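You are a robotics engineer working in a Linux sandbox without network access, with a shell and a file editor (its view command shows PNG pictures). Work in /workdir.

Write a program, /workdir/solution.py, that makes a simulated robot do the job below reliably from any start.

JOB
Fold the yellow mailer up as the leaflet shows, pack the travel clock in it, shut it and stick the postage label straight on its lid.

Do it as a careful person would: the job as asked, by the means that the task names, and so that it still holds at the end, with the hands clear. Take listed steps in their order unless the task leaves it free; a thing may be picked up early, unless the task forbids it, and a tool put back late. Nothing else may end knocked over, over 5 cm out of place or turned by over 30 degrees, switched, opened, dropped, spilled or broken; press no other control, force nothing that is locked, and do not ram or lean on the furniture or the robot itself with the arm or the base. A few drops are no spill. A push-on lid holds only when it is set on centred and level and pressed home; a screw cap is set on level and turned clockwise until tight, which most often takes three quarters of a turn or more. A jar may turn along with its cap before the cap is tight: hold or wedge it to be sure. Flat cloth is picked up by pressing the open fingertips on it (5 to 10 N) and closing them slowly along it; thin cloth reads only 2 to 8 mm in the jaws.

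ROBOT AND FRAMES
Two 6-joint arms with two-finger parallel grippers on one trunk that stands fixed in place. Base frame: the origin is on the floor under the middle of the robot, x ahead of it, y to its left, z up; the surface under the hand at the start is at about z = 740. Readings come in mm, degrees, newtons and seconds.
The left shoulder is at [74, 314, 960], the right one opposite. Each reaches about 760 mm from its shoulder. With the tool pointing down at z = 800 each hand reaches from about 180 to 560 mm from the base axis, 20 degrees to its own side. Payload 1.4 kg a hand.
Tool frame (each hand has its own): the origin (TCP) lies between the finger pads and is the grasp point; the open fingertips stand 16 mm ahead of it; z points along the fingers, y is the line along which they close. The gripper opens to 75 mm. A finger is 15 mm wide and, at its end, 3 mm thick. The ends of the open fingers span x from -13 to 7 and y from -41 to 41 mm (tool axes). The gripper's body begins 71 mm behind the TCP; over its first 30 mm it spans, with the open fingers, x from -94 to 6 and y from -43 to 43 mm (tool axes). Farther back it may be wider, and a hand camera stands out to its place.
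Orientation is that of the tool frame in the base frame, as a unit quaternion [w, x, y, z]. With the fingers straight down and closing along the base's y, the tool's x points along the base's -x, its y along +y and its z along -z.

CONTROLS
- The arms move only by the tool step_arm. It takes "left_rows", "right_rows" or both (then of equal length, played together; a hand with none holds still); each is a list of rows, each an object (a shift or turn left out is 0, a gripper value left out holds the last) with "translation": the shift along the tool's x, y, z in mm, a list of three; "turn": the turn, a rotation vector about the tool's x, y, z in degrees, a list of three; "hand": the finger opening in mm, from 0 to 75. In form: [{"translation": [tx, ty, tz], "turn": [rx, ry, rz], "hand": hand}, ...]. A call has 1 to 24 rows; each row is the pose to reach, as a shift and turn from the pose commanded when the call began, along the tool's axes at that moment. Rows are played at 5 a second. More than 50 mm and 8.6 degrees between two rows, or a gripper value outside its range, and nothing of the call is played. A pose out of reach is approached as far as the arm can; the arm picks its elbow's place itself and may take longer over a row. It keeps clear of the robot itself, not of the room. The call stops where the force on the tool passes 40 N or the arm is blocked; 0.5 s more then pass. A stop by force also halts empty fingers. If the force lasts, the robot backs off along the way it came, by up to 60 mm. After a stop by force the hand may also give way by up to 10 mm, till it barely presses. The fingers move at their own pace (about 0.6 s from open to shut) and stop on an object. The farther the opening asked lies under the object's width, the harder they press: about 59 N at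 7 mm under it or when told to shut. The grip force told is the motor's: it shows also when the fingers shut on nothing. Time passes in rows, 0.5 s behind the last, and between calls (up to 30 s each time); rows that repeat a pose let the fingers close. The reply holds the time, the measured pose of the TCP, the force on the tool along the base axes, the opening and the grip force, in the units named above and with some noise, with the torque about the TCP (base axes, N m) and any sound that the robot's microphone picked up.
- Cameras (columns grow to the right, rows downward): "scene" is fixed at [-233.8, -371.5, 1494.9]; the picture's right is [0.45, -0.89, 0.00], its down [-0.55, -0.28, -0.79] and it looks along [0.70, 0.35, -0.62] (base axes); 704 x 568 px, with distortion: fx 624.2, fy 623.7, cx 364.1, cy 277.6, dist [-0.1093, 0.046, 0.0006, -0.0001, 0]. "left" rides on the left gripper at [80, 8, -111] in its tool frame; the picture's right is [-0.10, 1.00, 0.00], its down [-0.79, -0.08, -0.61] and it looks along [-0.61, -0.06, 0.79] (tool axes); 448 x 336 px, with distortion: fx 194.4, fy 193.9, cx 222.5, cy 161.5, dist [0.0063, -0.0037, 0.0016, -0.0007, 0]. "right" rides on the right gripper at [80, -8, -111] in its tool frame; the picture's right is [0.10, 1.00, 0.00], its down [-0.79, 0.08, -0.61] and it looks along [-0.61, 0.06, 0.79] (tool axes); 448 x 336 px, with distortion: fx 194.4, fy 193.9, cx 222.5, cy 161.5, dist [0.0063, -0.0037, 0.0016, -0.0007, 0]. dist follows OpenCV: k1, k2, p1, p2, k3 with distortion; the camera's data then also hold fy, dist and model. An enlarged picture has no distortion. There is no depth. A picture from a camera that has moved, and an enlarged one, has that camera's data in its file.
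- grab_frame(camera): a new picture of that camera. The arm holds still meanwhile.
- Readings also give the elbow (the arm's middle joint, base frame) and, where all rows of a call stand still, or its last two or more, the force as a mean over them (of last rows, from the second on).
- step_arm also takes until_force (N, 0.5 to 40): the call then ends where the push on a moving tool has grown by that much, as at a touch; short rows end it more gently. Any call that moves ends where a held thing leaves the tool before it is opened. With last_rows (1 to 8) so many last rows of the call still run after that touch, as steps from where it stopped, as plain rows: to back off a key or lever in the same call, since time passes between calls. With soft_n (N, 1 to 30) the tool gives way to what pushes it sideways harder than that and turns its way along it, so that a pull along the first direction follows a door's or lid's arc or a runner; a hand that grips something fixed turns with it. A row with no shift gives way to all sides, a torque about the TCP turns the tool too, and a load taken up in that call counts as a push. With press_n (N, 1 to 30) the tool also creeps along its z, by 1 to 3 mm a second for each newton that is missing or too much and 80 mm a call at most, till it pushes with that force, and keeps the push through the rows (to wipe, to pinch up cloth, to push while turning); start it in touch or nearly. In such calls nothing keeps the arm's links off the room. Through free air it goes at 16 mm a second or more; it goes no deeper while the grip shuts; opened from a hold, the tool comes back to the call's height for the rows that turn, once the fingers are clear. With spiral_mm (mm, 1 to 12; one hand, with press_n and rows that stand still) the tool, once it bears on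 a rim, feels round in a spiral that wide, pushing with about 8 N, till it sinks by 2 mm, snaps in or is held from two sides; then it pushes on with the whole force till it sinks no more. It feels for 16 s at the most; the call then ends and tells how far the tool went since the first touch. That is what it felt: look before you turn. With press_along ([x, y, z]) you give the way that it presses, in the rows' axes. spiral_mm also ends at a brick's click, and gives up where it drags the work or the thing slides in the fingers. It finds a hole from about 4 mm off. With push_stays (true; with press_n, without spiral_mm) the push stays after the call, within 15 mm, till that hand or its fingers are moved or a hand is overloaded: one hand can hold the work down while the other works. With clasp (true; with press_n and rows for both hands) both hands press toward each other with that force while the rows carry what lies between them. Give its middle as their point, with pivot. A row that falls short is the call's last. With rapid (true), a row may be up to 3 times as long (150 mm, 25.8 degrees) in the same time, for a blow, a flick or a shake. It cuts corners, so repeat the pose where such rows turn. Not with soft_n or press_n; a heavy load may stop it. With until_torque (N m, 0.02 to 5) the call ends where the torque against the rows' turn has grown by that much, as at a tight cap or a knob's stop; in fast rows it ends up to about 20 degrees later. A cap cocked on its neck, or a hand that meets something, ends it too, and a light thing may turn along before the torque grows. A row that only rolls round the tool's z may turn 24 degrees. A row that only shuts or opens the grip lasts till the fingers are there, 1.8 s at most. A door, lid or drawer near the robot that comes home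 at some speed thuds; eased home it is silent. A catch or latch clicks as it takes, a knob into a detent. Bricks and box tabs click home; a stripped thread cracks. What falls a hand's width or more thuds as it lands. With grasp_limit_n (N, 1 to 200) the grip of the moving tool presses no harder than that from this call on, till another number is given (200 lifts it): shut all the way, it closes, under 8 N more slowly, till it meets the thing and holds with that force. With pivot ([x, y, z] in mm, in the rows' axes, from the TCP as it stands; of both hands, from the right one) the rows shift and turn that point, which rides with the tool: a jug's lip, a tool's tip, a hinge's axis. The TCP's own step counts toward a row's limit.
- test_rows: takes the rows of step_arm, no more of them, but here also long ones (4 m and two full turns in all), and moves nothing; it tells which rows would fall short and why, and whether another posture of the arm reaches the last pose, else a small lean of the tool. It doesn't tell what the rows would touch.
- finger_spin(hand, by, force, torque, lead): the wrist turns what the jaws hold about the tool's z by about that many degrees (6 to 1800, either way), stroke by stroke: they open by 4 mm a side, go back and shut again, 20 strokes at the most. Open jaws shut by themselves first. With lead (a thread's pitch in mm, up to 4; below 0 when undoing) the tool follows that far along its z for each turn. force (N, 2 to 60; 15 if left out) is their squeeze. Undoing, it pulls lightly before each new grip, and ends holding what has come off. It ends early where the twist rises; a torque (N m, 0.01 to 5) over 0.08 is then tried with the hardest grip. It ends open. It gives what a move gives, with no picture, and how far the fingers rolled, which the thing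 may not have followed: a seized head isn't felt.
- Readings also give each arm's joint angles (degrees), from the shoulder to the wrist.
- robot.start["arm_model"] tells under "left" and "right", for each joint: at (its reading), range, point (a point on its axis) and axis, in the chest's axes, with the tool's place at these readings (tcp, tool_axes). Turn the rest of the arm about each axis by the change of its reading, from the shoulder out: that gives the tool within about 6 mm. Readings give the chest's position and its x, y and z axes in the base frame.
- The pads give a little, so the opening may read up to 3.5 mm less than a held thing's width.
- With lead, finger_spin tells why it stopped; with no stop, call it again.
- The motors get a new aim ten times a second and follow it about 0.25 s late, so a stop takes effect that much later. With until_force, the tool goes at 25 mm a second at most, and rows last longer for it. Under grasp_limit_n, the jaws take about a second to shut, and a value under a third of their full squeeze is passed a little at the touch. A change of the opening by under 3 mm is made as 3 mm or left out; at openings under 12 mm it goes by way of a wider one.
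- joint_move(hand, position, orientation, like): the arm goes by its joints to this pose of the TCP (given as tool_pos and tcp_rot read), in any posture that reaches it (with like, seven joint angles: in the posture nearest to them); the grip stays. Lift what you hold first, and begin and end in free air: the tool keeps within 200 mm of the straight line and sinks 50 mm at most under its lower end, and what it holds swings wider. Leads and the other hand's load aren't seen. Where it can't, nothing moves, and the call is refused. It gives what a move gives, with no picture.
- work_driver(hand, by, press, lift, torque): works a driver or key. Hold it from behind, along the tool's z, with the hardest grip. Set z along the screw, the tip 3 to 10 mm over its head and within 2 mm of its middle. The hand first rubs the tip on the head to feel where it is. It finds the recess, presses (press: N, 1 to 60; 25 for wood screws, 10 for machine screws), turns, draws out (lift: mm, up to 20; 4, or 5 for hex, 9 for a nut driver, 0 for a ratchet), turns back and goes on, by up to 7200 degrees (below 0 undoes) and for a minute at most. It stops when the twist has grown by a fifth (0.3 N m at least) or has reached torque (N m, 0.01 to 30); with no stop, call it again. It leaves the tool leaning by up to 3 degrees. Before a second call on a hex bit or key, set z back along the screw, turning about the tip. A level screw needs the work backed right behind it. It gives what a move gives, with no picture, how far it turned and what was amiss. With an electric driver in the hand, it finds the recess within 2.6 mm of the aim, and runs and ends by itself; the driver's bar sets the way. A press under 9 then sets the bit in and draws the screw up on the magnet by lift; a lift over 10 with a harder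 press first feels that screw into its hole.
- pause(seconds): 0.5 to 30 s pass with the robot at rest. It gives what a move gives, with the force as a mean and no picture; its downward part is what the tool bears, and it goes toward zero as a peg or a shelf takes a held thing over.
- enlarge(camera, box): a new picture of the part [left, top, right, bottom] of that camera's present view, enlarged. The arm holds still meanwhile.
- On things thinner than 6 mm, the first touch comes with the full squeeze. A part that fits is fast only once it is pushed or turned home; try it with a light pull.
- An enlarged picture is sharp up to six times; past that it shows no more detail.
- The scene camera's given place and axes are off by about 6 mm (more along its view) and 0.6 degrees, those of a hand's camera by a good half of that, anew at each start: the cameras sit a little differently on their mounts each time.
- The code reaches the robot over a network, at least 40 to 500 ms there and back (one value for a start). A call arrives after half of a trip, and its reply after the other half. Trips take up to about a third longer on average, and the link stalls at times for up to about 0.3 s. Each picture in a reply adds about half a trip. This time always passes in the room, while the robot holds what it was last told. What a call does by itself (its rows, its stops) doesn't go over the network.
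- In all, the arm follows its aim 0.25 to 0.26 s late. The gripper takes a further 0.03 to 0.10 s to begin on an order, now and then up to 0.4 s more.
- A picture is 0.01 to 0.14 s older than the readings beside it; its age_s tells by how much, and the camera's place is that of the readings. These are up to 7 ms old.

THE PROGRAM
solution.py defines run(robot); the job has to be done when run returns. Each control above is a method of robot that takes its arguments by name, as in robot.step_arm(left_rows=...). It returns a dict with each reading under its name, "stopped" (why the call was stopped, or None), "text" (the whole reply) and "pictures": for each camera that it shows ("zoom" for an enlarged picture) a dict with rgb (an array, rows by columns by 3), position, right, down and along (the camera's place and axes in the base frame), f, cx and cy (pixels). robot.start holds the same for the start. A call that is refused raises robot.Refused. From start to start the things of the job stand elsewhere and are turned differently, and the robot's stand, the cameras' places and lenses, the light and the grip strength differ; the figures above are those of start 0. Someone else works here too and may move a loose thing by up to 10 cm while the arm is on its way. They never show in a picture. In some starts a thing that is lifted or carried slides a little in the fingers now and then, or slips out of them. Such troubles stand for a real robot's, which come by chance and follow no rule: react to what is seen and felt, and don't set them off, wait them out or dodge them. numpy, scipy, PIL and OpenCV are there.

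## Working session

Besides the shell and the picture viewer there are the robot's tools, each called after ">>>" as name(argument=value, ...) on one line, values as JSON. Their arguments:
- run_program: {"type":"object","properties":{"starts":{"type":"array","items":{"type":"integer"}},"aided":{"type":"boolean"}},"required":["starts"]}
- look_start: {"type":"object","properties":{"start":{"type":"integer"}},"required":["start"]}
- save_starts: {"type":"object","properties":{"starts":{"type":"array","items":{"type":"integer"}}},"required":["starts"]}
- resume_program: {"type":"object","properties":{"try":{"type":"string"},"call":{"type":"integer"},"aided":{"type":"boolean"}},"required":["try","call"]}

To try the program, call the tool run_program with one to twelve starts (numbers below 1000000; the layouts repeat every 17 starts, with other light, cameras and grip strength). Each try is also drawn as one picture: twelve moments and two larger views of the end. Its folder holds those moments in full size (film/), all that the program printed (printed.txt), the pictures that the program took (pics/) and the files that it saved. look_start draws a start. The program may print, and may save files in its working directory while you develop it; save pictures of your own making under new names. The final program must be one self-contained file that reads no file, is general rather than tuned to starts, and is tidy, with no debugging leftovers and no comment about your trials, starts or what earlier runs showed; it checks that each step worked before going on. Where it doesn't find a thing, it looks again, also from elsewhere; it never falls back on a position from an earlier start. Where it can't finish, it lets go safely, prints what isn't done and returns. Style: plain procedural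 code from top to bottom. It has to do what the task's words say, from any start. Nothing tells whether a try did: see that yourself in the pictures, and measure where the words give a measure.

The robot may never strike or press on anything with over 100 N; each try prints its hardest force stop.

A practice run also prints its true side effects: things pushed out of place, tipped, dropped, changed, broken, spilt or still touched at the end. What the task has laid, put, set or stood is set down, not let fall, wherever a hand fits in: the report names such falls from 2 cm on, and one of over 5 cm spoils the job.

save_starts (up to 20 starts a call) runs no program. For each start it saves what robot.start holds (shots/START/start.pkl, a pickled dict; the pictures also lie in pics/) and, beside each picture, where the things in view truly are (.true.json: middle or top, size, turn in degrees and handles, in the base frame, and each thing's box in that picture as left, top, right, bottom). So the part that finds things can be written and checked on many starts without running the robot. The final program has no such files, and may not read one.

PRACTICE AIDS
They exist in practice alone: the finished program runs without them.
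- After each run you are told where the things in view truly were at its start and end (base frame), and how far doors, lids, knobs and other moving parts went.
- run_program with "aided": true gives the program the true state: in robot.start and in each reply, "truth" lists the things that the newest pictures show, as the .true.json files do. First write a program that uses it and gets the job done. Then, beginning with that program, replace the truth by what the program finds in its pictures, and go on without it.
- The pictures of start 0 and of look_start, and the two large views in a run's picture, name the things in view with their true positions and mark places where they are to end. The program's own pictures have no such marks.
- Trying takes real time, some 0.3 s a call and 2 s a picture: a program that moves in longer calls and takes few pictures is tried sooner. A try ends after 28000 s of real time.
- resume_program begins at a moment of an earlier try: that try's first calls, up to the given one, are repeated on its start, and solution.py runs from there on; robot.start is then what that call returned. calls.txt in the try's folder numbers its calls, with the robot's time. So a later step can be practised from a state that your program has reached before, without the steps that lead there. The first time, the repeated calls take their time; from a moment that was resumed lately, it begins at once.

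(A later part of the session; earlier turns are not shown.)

```bash
cd /workdir && ls && wc -l src/* dev/* && cat src/a_geom.py src/b_arm.py
```

```text
dev
dry
mk
nt
pics
runs
shots
show
solution.py
src
start0
    103 src/a_geom.py
    242 src/b_arm.py
     57 src/c_vis.py
    134 src/d_blank.py
    107 src/e_cal.py
    167 src/f_fit.py
    155 src/g_fold.py
     98 dev/base.py
    146 dev/caldata.pkl
    195 dev/devtools.py
     33 dev/e1.py
     22 dev/kin.py
     29 dev/lay.py
     15 dev/m.py
     16 dev/m2.py
     15 dev/m3.py
     18 dev/m4.py
     30 dev/off.py
    130 dev/rect.npy
     19 dev/rect.py
     31 dev/t.py
     15 dev/util.py
     42 dev/vis0.py
     20 dev/x.py
   1839 total
import cv2
import numpy as np
from scipy.ndimage import map_coordinates
from scipy.optimize import least_squares
from scipy.spatial.transform import Rotation

SIDES = ('left', 'right')
SIGN = {'left': -1, 'right': 1}
OTHER = {'left': 'right', 'right': 'left'}
X, Y, Z = np.eye(3)
TABLE = 740.0
TIP = np.array([0.0, 0.0, 16.0])
S = {}


class Failed(Exception):
    """A step of the job could not be done."""


# ---------------------------------------------------------------- geometry

def unit(v):
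    v = np.asarray(v, float)
    return v / np.linalg.norm(v)


def cosd(a):
    return np.cos(np.radians(a))


def sind(a):
    return np.sin(np.radians(a))


def rot(axis, degrees):
    return cv2.Rodrigues(unit(axis) * np.radians(degrees))[0]


def rotvec(R):
    """Rotation vector in degrees."""
    return np.degrees(Rotation.from_matrix(R).as_rotvec())


def pose(p=(0, 0, 0), R=None):
    T = np.eye(4)
    T[:3, 3] = p
    if R is not None:
        T[:3, :3] = R
    return T


def inv(T):
    return pose(-T[:3, :3].T @ T[:3, 3], T[:3, :3].T)


def apply(T, points):
    return np.asarray(points, float) @ T[:3, :3].T + T[:3, 3]


def twist(d):
    """Pose from a shift (mm) and a rotation vector (degrees)."""
    return pose(d[:3], cv2.Rodrigues(np.radians(np.asarray(d[3:6], float)))[0])


def untwist(T):
    return np.r_[T[:3, 3], rotvec(T[:3, :3])]


def about(point, axis, degrees):
    R = rot(axis, degrees)
    return pose(np.asarray(point, float) - R @ np.asarray(point, float), R)


def flat(x, y, yaw, z=TABLE):
    return pose([x, y, z], rot(Z, yaw))


def yaw_of(T):
    return np.degrees(np.arctan2(T[1, 0], T[0, 0]))


def wrap(angle, period=360):
    return (angle + period / 2) % period - period / 2


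def axes(z, x=None, y=None):
    """Tool orientation from its z axis and the rough direction of its x or y axis."""
    z = unit(z)
    x = np.cross(y, z) if x is None else np.asarray(x, float)
    x = unit(x - z * np.dot(x, z))
    return np.stack([x, np.cross(z, x), z], 1)


def tip_at(p, R, point=TIP):
    """Tool pose that puts a point of the tool at p."""
    return pose(np.asarray(p, float) - R @ np.asarray(point, float), R)


def between(A, B, t):
    R = A[:3, :3] @ cv2.Rodrigues(np.radians(t * rotvec(A[:3, :3].T @ B[:3, :3])))[0]
    return tip_at((1 - t) * apply(A, TIP) + t * apply(B, TIP), R)


# ---------------------------------------------------------------- arms

JOINTS = [0, 1, 3, 4, 5, 6]
STIFFNESS = np.array([80, 80, 80, 10, 10, 10.])
# An arm's calibration: joint offsets, base pose, camera mount, sag per N m, link stretch.
CAL_SPREAD = np.r_[1, 1.5, 1.5, 2, 2, 3, 8, 5, 4, .4, .5, .4, 3, 3, 3, .3, .4, .3, .1, .15, .8, .4, .7, .7]


def chain(side, q, stretch=(0, 0)):
    """Tool pose, joint points and joint axes of the nominal arm."""
    m = S['model'][side]
    T, points, directions = pose(S['chest']), [], []
    for k in range(6):
        if k in (2, 3):
            T = T @ pose(stretch[k - 2] * unit(m['point'][k] - m['point'][k - 1]))
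        points.append(apply(T, m['point'][k]))
        directions.append(T[:3, :3] @ m['axis'][k])
        T = T @ about(m['point'][k], m['axis'][k], q[k] - m['at'][k])
    return T @ m['tool'], np.array(points), np.array(directions)


def weight_torque(side, q):
    """Rough torque of the arm's own weight on each joint."""
    T, p, a = chain(side, q)
    centres = np.array([p[0], (p[1] + p[2]) / 2, (p[2] + p[3]) / 2, p[4], p[5], apply(T, [-44, 0, -85])])
    weights = np.array([0, 1.47, .98, .47, .4, .7]) * 9.81e-3
    levers = [weights[k:] @ (centres[k:] - p[k]) for k in range(6)]
    return np.array([r[0] * a[k, 1] - r[1] * a[k, 0] for k, r in enumerate(levers)])


def true_chain(side, q, cal, torque):
    T, p, a = chain(side, q + cal[:6] + np.r_[0, cal[18:22], 0] * torque, cal[22:24])
    shoulder = pose(p[0])
    B = shoulder @ twist(cal[6:12]) @ inv(shoulder)
    return B @ T, apply(B, p), a @ B[:3, :3].T


def solve(side, goal, q):
    """Joint readings at which the tool truly stands at the goal, and how far it falls short."""
    m = S['model'][side]
    q = np.array(q, float)
    for _ in range(25):
        T, p, a = true_chain(side, q, S['cal'][side], weight_torque(side, q))
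        tip = apply(T, TIP)
        miss = np.r_[apply(goal, TIP) - tip, rotvec(goal[:3, :3] @ T[:3, :3].T)]
        jac = np.c_[np.radians(np.cross(a, tip - p)), a].T
        for _ in range(2):
            step = np.linalg.solve(jac.T @ jac + 1e-3 * np.eye(6), jac.T @ miss)
            jac = jac * ~(((q <= m['low']) & (step < 0)) | ((q >= m['high']) & (step > 0)))
        step *= min(1, 15 / max(np.abs(step).max(), 1e-9))
        q, before = np.clip(q + step, m['low'], m['high']), q
        if np.abs(q - before).max() < .05:
            break
    return q, np.linalg.norm(miss)


def joints(side):
    return np.array(S['reply'][side + '_joint angles'], float)[JOINTS]


def read_pose(side):
    w, x, y, z = S['reply'][side + '_tcp_rot']
    return pose(S['reply'][side + '_tool_pos'], Rotation.from_quat([x, y, z, w]).as_matrix())


def tool(side):
    """Where the tool truly is, by the readings and the calibration."""
    q = joints(side)
    return true_chain(side, q, S['cal'][side], weight_torque(side, q))[0] @ inv(chain(side, q)[0]) @ read_pose(side)


def opening(side):
    return S['reply'][side + '_opening']


def resync(side):
    S['cmd'][side] = read_pose(side)
    S['q'][side] = joints(side)
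    S['aim'][side] = tool(side)
    S['push'][side] = np.zeros(3)


def begin(robot):
    start = robot.start
    S.update(robot=robot, reply=start, chest=np.round(start['chest position']), sounds='')
    for key in ('model', 'cal', 'mount', 'cmd', 'q', 'aim', 'hand', 'way', 'lag', 'lags', 'push'):
        S[key] = {}
    for side in SIDES:
        m = start['arm_model'][side]
        limits = np.array(m['range'], float)[JOINTS]
        S['model'][side] = {
            'at': np.array(m['at'], float)[JOINTS], 'point': np.array(m['point'], float)[JOINTS],
            'axis': np.array([unit(m['axis'][j]) for j in JOINTS]), 'low': limits[:, 0] + [3, 3, 24, 3, 3, 3],
            'high': limits[:, 1] - 3,
            'tool': pose(m['tcp'], Rotation.from_matrix(np.array(m['tool_axes']).T).as_matrix())}
        S['cal'][side] = np.zeros(len(CAL_SPREAD))
        S['mount'][side] = inv(read_pose(side)) @ camera_pose(start['pictures'][side])
        S['hand'][side] = opening(side)
        S['way'][side] = np.zeros(6)
        S['lag'][side] = np.zeros((3, 6))
        S['lags'][side] = []
        resync(side)


def command(side, goal, push):
    """The pose to command so that the soft arm comes to rest at the goal, its fingertips pushing with that force."""
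    q = solve(side, goal, S['q'][side])[0]
    S['way'][side] = np.clip(S['way'][side] + (q - S['q'][side]) / .15, -1, 1)
    S['q'][side] = q
    friction, sag, bias = S['lag'][side]
    T, p, a = chain(side, q)
    strain = np.degrees(np.cross(a, apply(T, TIP) - p) @ push / 1000 / STIFFNESS)
    return chain(side, q + friction * S['way'][side] + sag * weight_torque(side, q) + bias + strain)[0]


def learn_lag(side):
    """With the arm at rest in free air, update its joints' friction and sag."""
    q = joints(side)
    T, p, a = chain(side, q)
    now, cmd = read_pose(side), S['cmd'][side]
    jac = np.c_[np.radians(np.cross(a, now[:3, 3] - p)), a].T
    behind = np.linalg.solve(jac, np.r_[cmd[:3, 3] - now[:3, 3], rotvec(cmd[:3, :3] @ now[:3, :3].T)])
    S['lags'][side].append((behind, S['way'][side].copy(), weight_torque(side, q)))
    behind, way, torque = map(np.array, zip(*S['lags'][side]))
    for k in range(6):
        A = np.r_[np.c_[way[:, k], torque[:, k], np.ones(len(way))], np.diag([.7, .5, 1.])]
        S['lag'][side][:, k] = np.linalg.lstsq(A, np.r_[np.clip(behind[:, k], -2.5, 2.5), .15, 0, 0], rcond=None)[0]


def play(paths, **options):
    """Play paths (side: list of (true pose, opening, push)) together. False if the robot stopped early."""
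    count = max(map(len, paths.values()))
    steps, last = [], dict(S['cmd'])
    for i in range(count):
        goals = {side: path[min(i, len(path) - 1)] for side, path in paths.items()}
        cmds = {side: command(side, goals[side][0], goals[side][2]) for side in paths}
        planned(goals)
        moves = [untwist(inv(last[side]) @ cmds[side]) for side in paths]
        parts = 1 + int(max(max(np.linalg.norm(d[:3]) / 47, np.linalg.norm(d[3:]) / 8.3) for d in moves))
        for k in range(1, parts + 1):
            steps.append({side: (between(last[side], cmds[side], k / parts), goals[side][1]) for side in paths})
        last.update(cmds)
    for side in paths:
        S['aim'][side], _, S['push'][side] = paths[side][-1]
    size = 24 if len(steps) <= 24 else 20
    for i in range(0, len(steps), size):
        rows = {side + '_rows': [] for side in paths}
        for side in paths:
            for step in steps[i:i + size]:
                d, hand = untwist(inv(S['cmd'][side]) @ step[side][0]), step[side][1]
                row = {'translation': d[:3].tolist(), 'turn': d[3:].tolist()}
                if hand is not None:
                    row['hand'] = S['hand'][side] = float(np.clip(hand, 0, 75))
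                rows[side + '_rows'].append(row)
        S['reply'] = S['robot'].step_arm(**rows, **options)
        for side in paths:
            S['cmd'][side] = steps[i:i + size][-1][side][0]
        heard()
        if S['reply']['stopped'] or 'out of reach' in S['reply']['text']:
            note('STOPPED', S['reply']['stopped'], S['reply']['text'].partition('as the arm can: ')[2].split('\n')[0])
            for side in paths:
                resync(side)
            return False
    return True


def move(left=None, right=None, hands=(None, None), pushes=(None, None), mm=35, rows=1, hold=0, **options):
    """Move either or both tools through a pose or a list of poses, at most mm a row and at least rows a leg.

    A pose in a list may be a tuple (pose, push) or (pose, push, opening). Pushes are in the mailer's axes."""
    ways = {}
    for side, way, hand, push in zip(SIDES, (left, right), hands, pushes):
        if way is not None:
            ways[side] = [(S['aim'][side], S['push'][side], None)]
            for stop in way if isinstance(way, list) else [way]:
                T, force, gap = (stop + (hand,))[:3] if isinstance(stop, tuple) else (stop, push, hand)
                ways[side].append((T, np.zeros(3) if force is None else S['M'][:3, :3] @ force, gap))
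    paths = {side: [] for side in ways}
    for i in range(1, max(map(len, ways.values()))):
        legs = {side: (way[min(i - 1, len(way) - 1)], way[min(i, len(way) - 1)]) for side, way in ways.items()}
        count = max(rows, 1 + int(max(max(np.linalg.norm(apply(b[0], TIP) - apply(a[0], TIP)) / (mm + .01),
                                          np.linalg.norm(untwist(inv(a[0]) @ b[0])[3:]) / 7.6) for a, b in legs.values())))
        for side, (a, b) in legs.items():
            paths[side] += [(between(a[0], b[0], t), b[2], a[1] + t * (b[1] - a[1])) for t in np.arange(1, count + 1) / count]
    return play({side: path + path[-1:] * hold for side, path in paths.items()}, **options)


def go(side, way, hand=None, push=None, **options):
    return move(**{side: way}, hands=(hand, hand), pushes=(push, push), **options)


def grip(side, hand, rows=2, **options):
    return play({side: [(S['aim'][side], hand, S['push'][side])] * rows}, **options)


def settle(side, goal, tolerance=.7, tries=3):
    """Correct the tool in free air until the readings put it at the goal."""
    for _ in range(tries):
        miss = apply(goal, TIP) - apply(tool(side), TIP)
        if np.linalg.norm(miss) < tolerance:
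            return
        way = S['way'][side].copy()
        go(side, pose(.7 * miss) @ S['aim'][side])


def wait(seconds):
    S['reply'] = S['robot'].pause(seconds=seconds)
    heard()


def hand_axes(side, heading, lean=0, tilt=0, roll=0):
    """Fingers down, leaning toward a heading (degrees inward from straight ahead), the camera behind them.

    A tilt turns the pad of the outer finger upward."""
    R = rot(Z, SIGN[side] * heading) @ rot(X, SIGN[side] * tilt) @ rot(Y, -lean) @ axes(-Z, x=-X)
    return R @ rot(Z, -SIGN[side] * roll)


def hand_parts(gap):
    """The hand's shape in the tool frame, as the corners of convex parts."""
    def block(xs, ys, zs):
        return [(x, y, z) for x in xs for y in ys for z in zs]
    sections = [(16.5, -3, 2), (-20, -37, 9), (-38, -53, 17), (-52, -90, 27), (-66, -90, 27)]
    parts = [block((-92, 8), (-45, 45), (-66, -86)), block((-70, -18), (-26, 26), (-86, -200)),
             block((-18, 105), (-20, 20), (-104, -138))]
    for s in (-1, 1):
        parts += [[p for z, x, y in sections[k:k + 2] for p in block((x, 7.5), (s * gap / 2, s * (gap / 2 + y)), (z,))] for k in range(4)]
    return np.array(parts, float)



def wrist_points(side, T, gap=0):
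    """Where the wrist would be with the tool at T; None if that is out of reach or the hand would meet the trunk."""
    q, short = solve(side, T, [SIGN[side] * 35, 50, 70, 60, 90, 0])
    corners = apply(T, hand_parts(gap).reshape(-1, 3))
    if short > 1 or ((corners[:, 0] < 170) & (corners[:, 2] < 855)).any():
        return None
    return np.r_[chain(side, q)[1][3:], apply(T, [[-44, 0, -70], [50, 0, -120]])]


def apart(a, b):
    return np.linalg.norm(a[:, None] - b, axis=2).min()
```

```bash
cd /workdir && cat src/c_vis.py src/d_blank.py src/e_cal.py
```

```text
# ---------------------------------------------------------------- cameras

def camera_pose(picture):
    R = np.array([picture['right'], picture['down'], picture['along']], float).T
    return pose(picture['position'], Rotation.from_matrix(R).as_matrix())


def pixels(view, c):
    """Pixels of points given in the camera's frame."""
    depth = np.maximum(c[..., 2], 1)
    x, y = np.clip(c[..., 0] / depth, -1.7, 1.7), np.clip(c[..., 1] / depth, -1.7, 1.7)
    if view.get('dist') is not None:
        k1, k2, p1, p2, k3 = view['dist']
        r2 = np.minimum(x * x + y * y, 2.5)
        g = 1 + k1 * r2 + k2 * r2 ** 2 + k3 * r2 ** 3
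        x, y = x * g + 2 * p1 * x * y + p2 * (r2 + 2 * x * x), y * g + p1 * (r2 + 2 * y * y) + 2 * p2 * x * y
    return np.stack([view['f'] * x + view['cx'], view.get('fy', view['f']) * y + view['cy']], -1)


def project(view, points):
    return pixels(view, apply(inv(view['pose']), points))


def rays(view, points):
    """Directions through pixels, in the camera's frame."""
    K = np.array([[view['f'], 0, view['cx']], [0, view.get('fy', view['f']), view['cy']], [0, 0, 1.]])
    dist = np.array(view['dist'], float) if view.get('dist') is not None else None
    q = cv2.undistortPoints(np.asarray(points, float).reshape(-1, 1, 2), K, dist)[:, 0]
    return np.c_[q, np.ones(len(q))]


def on_level(view, points, z):
    """Where the rays through pixels meet the level z."""
    d = rays(view, points) @ view['pose'][:3, :3].T
    return view['pose'][:3, 3] + d * ((z - view['pose'][2, 3]) / d[:, 2])[:, None]


def look(camera, box=None):
    """A new picture, with the calibrated pose of its camera."""
    if box is None:
        view = dict(S['robot'].grab_frame(camera=camera)['pictures'][camera])
    else:
        view = dict(S['robot'].enlarge(camera=camera, box=[int(v) for v in box])['pictures']['zoom'])
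    view['name'], view['load'] = camera, np.linalg.norm(S['push'].get(camera, 10))
    if camera == 'scene':
        view['pose'] = S.get('scene fix', np.eye(4)) @ camera_pose(view)
    else:
        view['pose'] = tool(camera) @ twist(S['cal'][camera][12:18]) @ S['mount'][camera]
    view['tools'] = {side: (tool(side), opening(side), joints(side)) for side in SIDES}
    keep(view)
    return view


def sample(image, q):
    return map_coordinates(image, [q[..., 1], q[..., 0]], order=1, mode='nearest')


# ---------------------------------------------------------------- the mailer

# The mailer's frame: origin under the middle of its floor, x to the right, y toward the lid.
CARD = 3.0


def mirrored(half):
    return half + [(-x, y) for x, y in half[::-1]]


def make_panels():
    """name: (parent, point on the crease, axis that folds it up, outline), all on the flat blank."""
    panels = {
        'floor': (None, None, None, mirrored([(88.2, -51.5), (88.2, 51.5)])),
        'front': ('floor', (0, -51.5), -X, mirrored([(3, -89.2), (8, -92.2), (11.1, -99.6), (86.3, -99.6), (86.3, -51.5)])),
        'back': ('floor', (0, 51.5), X, mirrored([(86.3, 51.5), (86.3, 100.7)])),
        'lid': ('back', (0, 99.6), X, mirrored([(78.2, 99.6), (78.2, 200.5)])),
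        'tuck': ('lid', (0, 199), X, mirrored([(72.8, 199), (72.8, 220.6), (71.2, 228.4), (66, 235.9), (59.9, 240), (50.8, 241.9)]))}
    sides = {
        'outer': ('floor', 88.2, [(88.2, -51.5), (95.3, -53), (137.8, -53), (137.8, 53), (95.3, 53), (88.2, 51.5)]),
        'top': ('outer', 136.2, [(136.2, -48.8), (143.1, -48.8), (143.1, 48.8), (136.2, 48.8)]),
        'inner': ('top', 143.1, [(143.1, -48.8), (150, -48.6), (190.4, -45.7), (190.4, -10.1), (193.3, -8), (193.3, 8),
                                 (190.4, 10.1), (190.4, 45.7), (150, 48.6), (143.1, 48.8)]),
        'front ear': ('front', 84.9, [(84.9, -97.6), (108.2, -96.2), (133.1, -81.8), (133.1, -59), (129.3, -55.2), (84.9, -55.2)]),
        'back ear': ('back', 84.9, [(84.9, 55.2), (129.3, 55.2), (133.1, 59), (133.1, 81.8), (108.2, 96.2), (84.9, 97.6)]),
        'wing': ('lid', 76.6, [(76.6, 103), (83.8, 103.9), (89.4, 106.7), (97.5, 113.6), (104.1, 122), (110.3, 131.9),
                               (116.8, 145), (116.8, 179.4), (76.6, 194.2)])}
    for side in SIDES:
        s = SIGN[side]
        for name, (parent, x, outline) in sides.items():
            parent = parent if parent in panels else side + ' ' + parent
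            panels[side + ' ' + name] = (parent, (s * x, 0), -s * Y, [(s * x, y) for x, y in outline][::s])
    return panels


PANELS = make_panels()


def panel_poses(angles):
    """For each panel, the pose that takes it from the flat blank to its place at these crease angles."""
    poses = {}
    for name, (parent, point, axis, _) in PANELS.items():
        poses[name] = poses[parent] @ about([*point, CARD / 2], axis, angles.get(name, 0)) if parent else np.eye(4)
    return poses


def on_blank(x, y):
    return any(cv2.pointPolygonTest(np.float32(p[3]), (float(x), float(y)), False) >= 0 for p in PANELS.values())


def edge_points(outline, step):
    """Points along an outline, each with its outward normal."""
    outline = np.array(outline, float)
    points = []
    for a, b in zip(outline, np.roll(outline, -1, 0)):
        length = np.linalg.norm(b - a)
        count = int(length / step + .3) if length > 7 else 0
        points += [[*(a + (b - a) * (k + .5) / count), (b - a)[1] / length, (a - b)[0] / length] for k in range(count)]
    return points


def blank_rim():
    rim = np.array([e for p in PANELS.values() for e in edge_points(p[3], 5)
                    if not any(on_blank(e[0] + d * e[2], e[1] + d * e[3]) for d in (2, 5))])
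    return np.c_[rim[:, :2], np.full(len(rim), CARD)], np.c_[rim[:, 2:], np.zeros(len(rim))]


RIM, RIM_OUT = blank_rim()


def yellow_mask(view):
    hsv = cv2.cvtColor(cv2.GaussianBlur(view['rgb'], (0, 0), .8), cv2.COLOR_RGB2HSV)
    return (hsv[..., 0] > 14) & (hsv[..., 0] < 34) & (hsv[..., 1] > 130) & (hsv[..., 2] > 60)


def search_blank(views):
    """Rough pose of the flat blank: the best overlap of its shape with the yellow in the pictures."""
    cell = 4
    x, y = np.meshgrid(np.arange(0, 900, cell), np.arange(-600, 700, cell))
    ground = np.dstack([x, y, np.full(x.shape, TABLE + CARD)])
    votes = np.zeros(x.shape, np.float32)
    for view in views:
        vote = np.where(yellow_mask(view), 1., -1. * (view['rgb'].min(2) > 100)).astype(np.float32)
        q = project(view, ground).astype(np.float32)
        votes += cv2.remap(vote, q[..., 0], q[..., 1], cv2.INTER_LINEAR)
    best = (0, None)
    for yaw in range(0, 360, 3):
        shape = np.zeros((131, 131), np.float32)
        for panel in PANELS.values():
            cv2.fillPoly(shape, [np.int32(np.array(panel[3]) @ rot(Z, yaw)[:2, :2].T / cell + 65.5)], 1)
        _, score, _, (col, row) = cv2.minMaxLoc(cv2.filter2D(votes, -1, shape / shape.sum(), borderType=cv2.BORDER_CONSTANT))
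        if score > best[0]:
            best = (score, flat(x[row, col], y[row, col], yaw))
    return best[1] if best[0] > .4 else None


def strongest(profile, steps):
    """Place and height of each profile's peak."""
    k, i = np.clip(profile.argmax(1), 1, profile.shape[1] - 2), np.arange(len(profile))
    bend = np.minimum(profile[i, k - 1] - 2 * profile[i, k] + profile[i, k + 1], -1e-6)
    return steps[k] + (steps[1] - steps[0]) * np.clip(.5 * (profile[i, k - 1] - profile[i, k + 1]) / bend, -1, 1), profile[i, k]


def fit_blank(view, M, reaches=(25, 15, 8, 4, 3)):
    """Fit the flat blank's rim in one picture. Gives its pose in the camera's frame and that pose's weights."""
    rgb = view['rgb'].astype(np.float32)
    tint = cv2.GaussianBlur(rgb[..., :2].mean(2) - rgb[..., 2], (0, 0), .6)
    mask = yellow_mask(view)
    if mask.sum() < 1000:
        return None
    level, light, size = np.median(tint[mask]), rgb.max(2), np.array(tint.shape[::-1])
    C = inv(view['pose']) @ M
    for reach in reaches:
        q = pixels(view, apply(C, RIM))
        along = pixels(view, apply(C, RIM + np.cross(Z, RIM_OUT))) - q
        normal = along[:, ::-1] * [-1, 1] / (np.linalg.norm(along, axis=1)[:, None] + 1e-9)
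        steps = np.arange(-reach - 3, reach + 3.1, .5)
        line = q[:, None] + steps[:, None] * normal[:, None]
        t, b = sample(tint, line), sample(light, line)
        shift, height = strongest((t[:, 4:-8] - t[:, 8:-4]) * (b[:, 12:] > .6 * b[:, :-12]), steps[6:-6])
        edge = q + shift[:, None] * normal
        ok = (height > .25 * level) & (apply(C, RIM)[:, 2] > 20) & (edge > 3).all(1) & (edge < size - 4).all(1)
        if ok.sum() < 25:
            return None

        def misses(d):
            return np.r_[((pixels(view, apply(C @ twist(d), RIM[ok])) - edge[ok]) * normal[ok]).sum(1), .02 * d]
        fit = least_squares(misses, np.zeros(6), loss='cauchy', f_scale=max(.4, reach / 6))
        C = C @ twist(fit.x)
    if (np.abs(fit.fun[:-6]) < .5).sum() < max(25, .65 * ok.sum()):
        return None
    return C, np.linalg.inv(fit.jac.T @ fit.jac) * .5 ** 2


# ---------------------------------------------------------------- calibration

def finger_corners(gap):
    """The corners of the two fingertips that stand out in the hand camera's picture."""
    return np.array([[5.8, -gap / 2 - 1.3, 16], [5.8, gap / 2 + 1.3, 16]])


def sight_fingertips(side):
    """Rays from the hand's camera to its two fingertips, or None against a dark background."""
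    corners = apply(inv(S['mount'][side]), finger_corners(opening(side)))
    col, row = pixels(S['robot'].start['pictures'][side], corners).mean(0)
    view = look(side, [col - 76, row - 57, col + 76, row + 57])
    zoom = view['f'] / S['robot'].start['pictures'][side]['f']
    found = []
    for q in pixels(view, corners):
        left, top = np.maximum(q - zoom * np.array([20, 18]), 0).astype(int)
        patch = view['rgb'][top:top + int(42 * zoom), left:left + int(40 * zoom)].max(2)
        patch = cv2.resize(cv2.GaussianBlur(patch, (0, 0), .7), None, fx=3, fy=3, interpolation=cv2.INTER_CUBIC)
        dark, bright = np.percentile(patch, [5, 70])
        labels = cv2.connectedComponents(np.uint8(patch < (dark + bright) / 2))[1]
        if bright - dark < 40 or not labels[-1].any():
            return None
        rows, cols = np.nonzero(labels == np.bincount(labels[-1][labels[-1] > 0]).argmax())
        if rows.min() == 0:
            return None
        found.append([left + (cols[rows < rows.min() + 3 * zoom].mean() + .5) / 3 - .5, top + rows.min() / 3 - .5])
    seen = rays(view, found)[:, :2]
    expected = corners[:, :2] / corners[:, 2:]
    gap = np.abs(np.diff(seen - expected, axis=0)[0])
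    return (seen, opening(side)) if gap[0] < .06 and gap[1] < .015 else None


def fit_calibration(sights, tips):
    """Fit both arms' errors, their cameras' mounts and the blank's place to all sightings."""
    count, M0 = len(CAL_SPREAD), S['M']

    def arm_misses(side, x, M):
        cal = x * CAL_SPREAD
        mount = twist(cal[12:18]) @ S['mount'][side]
        misses = [x]
        for q, torque, fine, C, weight in sights[side]:
            misses.append(weight @ untwist(inv(true_chain(side, q, cal, torque)[0] @ fine @ mount @ C) @ M))
        for seen, gap in tips[side]:
            c = apply(inv(mount), finger_corners(gap))
            misses.append((c[:, :2] / c[:, 2:] - seen).ravel() / .0012)
        return np.concatenate(misses)

    def misses(x):
        M = M0 @ flat(*x[-3:], z=0)
        return np.r_[arm_misses('left', x[:count], M), arm_misses('right', x[count:-3], M), x[-3:] / 30]
    first = np.r_[S['cal']['left'] / CAL_SPREAD, S['cal']['right'] / CAL_SPREAD, 0, 0, 0]
    fit = least_squares(misses, first, loss='soft_l1', f_scale=2.5, max_nfev=15)
    S['M'] = M0 @ flat(*fit.x[-3:], z=0)
    for side, x in zip(SIDES, (fit.x[:count], fit.x[count:-3])):
        before = tool(side)
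        S['cal'][side] = x * CAL_SPREAD
        S['aim'][side] = tool(side) @ inv(before) @ S['aim'][side]
    note('cal', round(fit.cost), len(fit.fun), S['M'][:3, 3], yaw_of(S['M']), S['cal'])


def lookout(side, heading=40):
    return tip_at([290, -SIGN[side] * 210 + 30, 945], hand_axes(side, heading, -5))


def find_blank():
    for heading in (40, 10, 70):
        move(lookout('left', heading), lookout('right', heading), hands=(75, 75))
        for side in SIDES:
            learn_lag(side)
        views = [look(side) for side in SIDES]
        rough = search_blank(views)
        for view in views:
            fit = fit_blank(view, rough) if rough is not None else None
            if fit:
                T = view['pose'] @ fit[0]
                S['M'] = flat(T[0, 3], T[1, 3], yaw_of(T))
                note('found', S['M'][:2, 3], round(yaw_of(T), 1))
                return
    raise Failed('the flat mailer was not found')


def calibrate():
    """Look at the flat blank from several postures with each hand."""
    sights, tips = {side: [] for side in SIDES}, {side: [] for side in SIDES}
    centre = apply(S['M'], [0, 30, 0])
    centre[0] = np.clip(centre[0], 320, 430)
    postures = [(0, 40, 110, 20, 0, 0), (30, 60, 50, 90, 0, 0), (40, 30, 70, 90, 25, 50), (0, 60, 50, 90, 45, -70),
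                (-50, 50, 60, 20, 35, 20), (-30, -30, 60, 45, 15, -60), (30, -20, 80, 90, 20, 0), (-20, 100, 70, 60, -10, 0)]
    for side in SIDES:
        for ahead, aside, up, heading, lean, roll in postures:
            go(side, tip_at(centre + [ahead, -SIGN[side] * aside, up], hand_axes(side, heading, lean, 0, roll)), hold=1)
            learn_lag(side)
            fit = fit_blank(look(side), S['M'])
            if fit:
                q = joints(side)
                slack = np.diag([.4, .4, .3, .08, .08, .08]) ** 2
                sights[side].append((q, weight_torque(side, q), inv(chain(side, q)[0]) @ read_pose(side), fit[0],
                                     np.linalg.cholesky(np.linalg.inv(fit[1] + slack)).T))
            if len(tips[side]) < 2:
                tips[side] += filter(None, [sight_fingertips(side)])
        note(side, len(sights[side]), tips[side], S['lag'][side])
        if len(sights[side]) < 4 or not tips[side]:
            raise Failed('the %s hand could not be calibrated' % side)
        go(side, lookout(side))
    fit_calibration(sights, tips)
```

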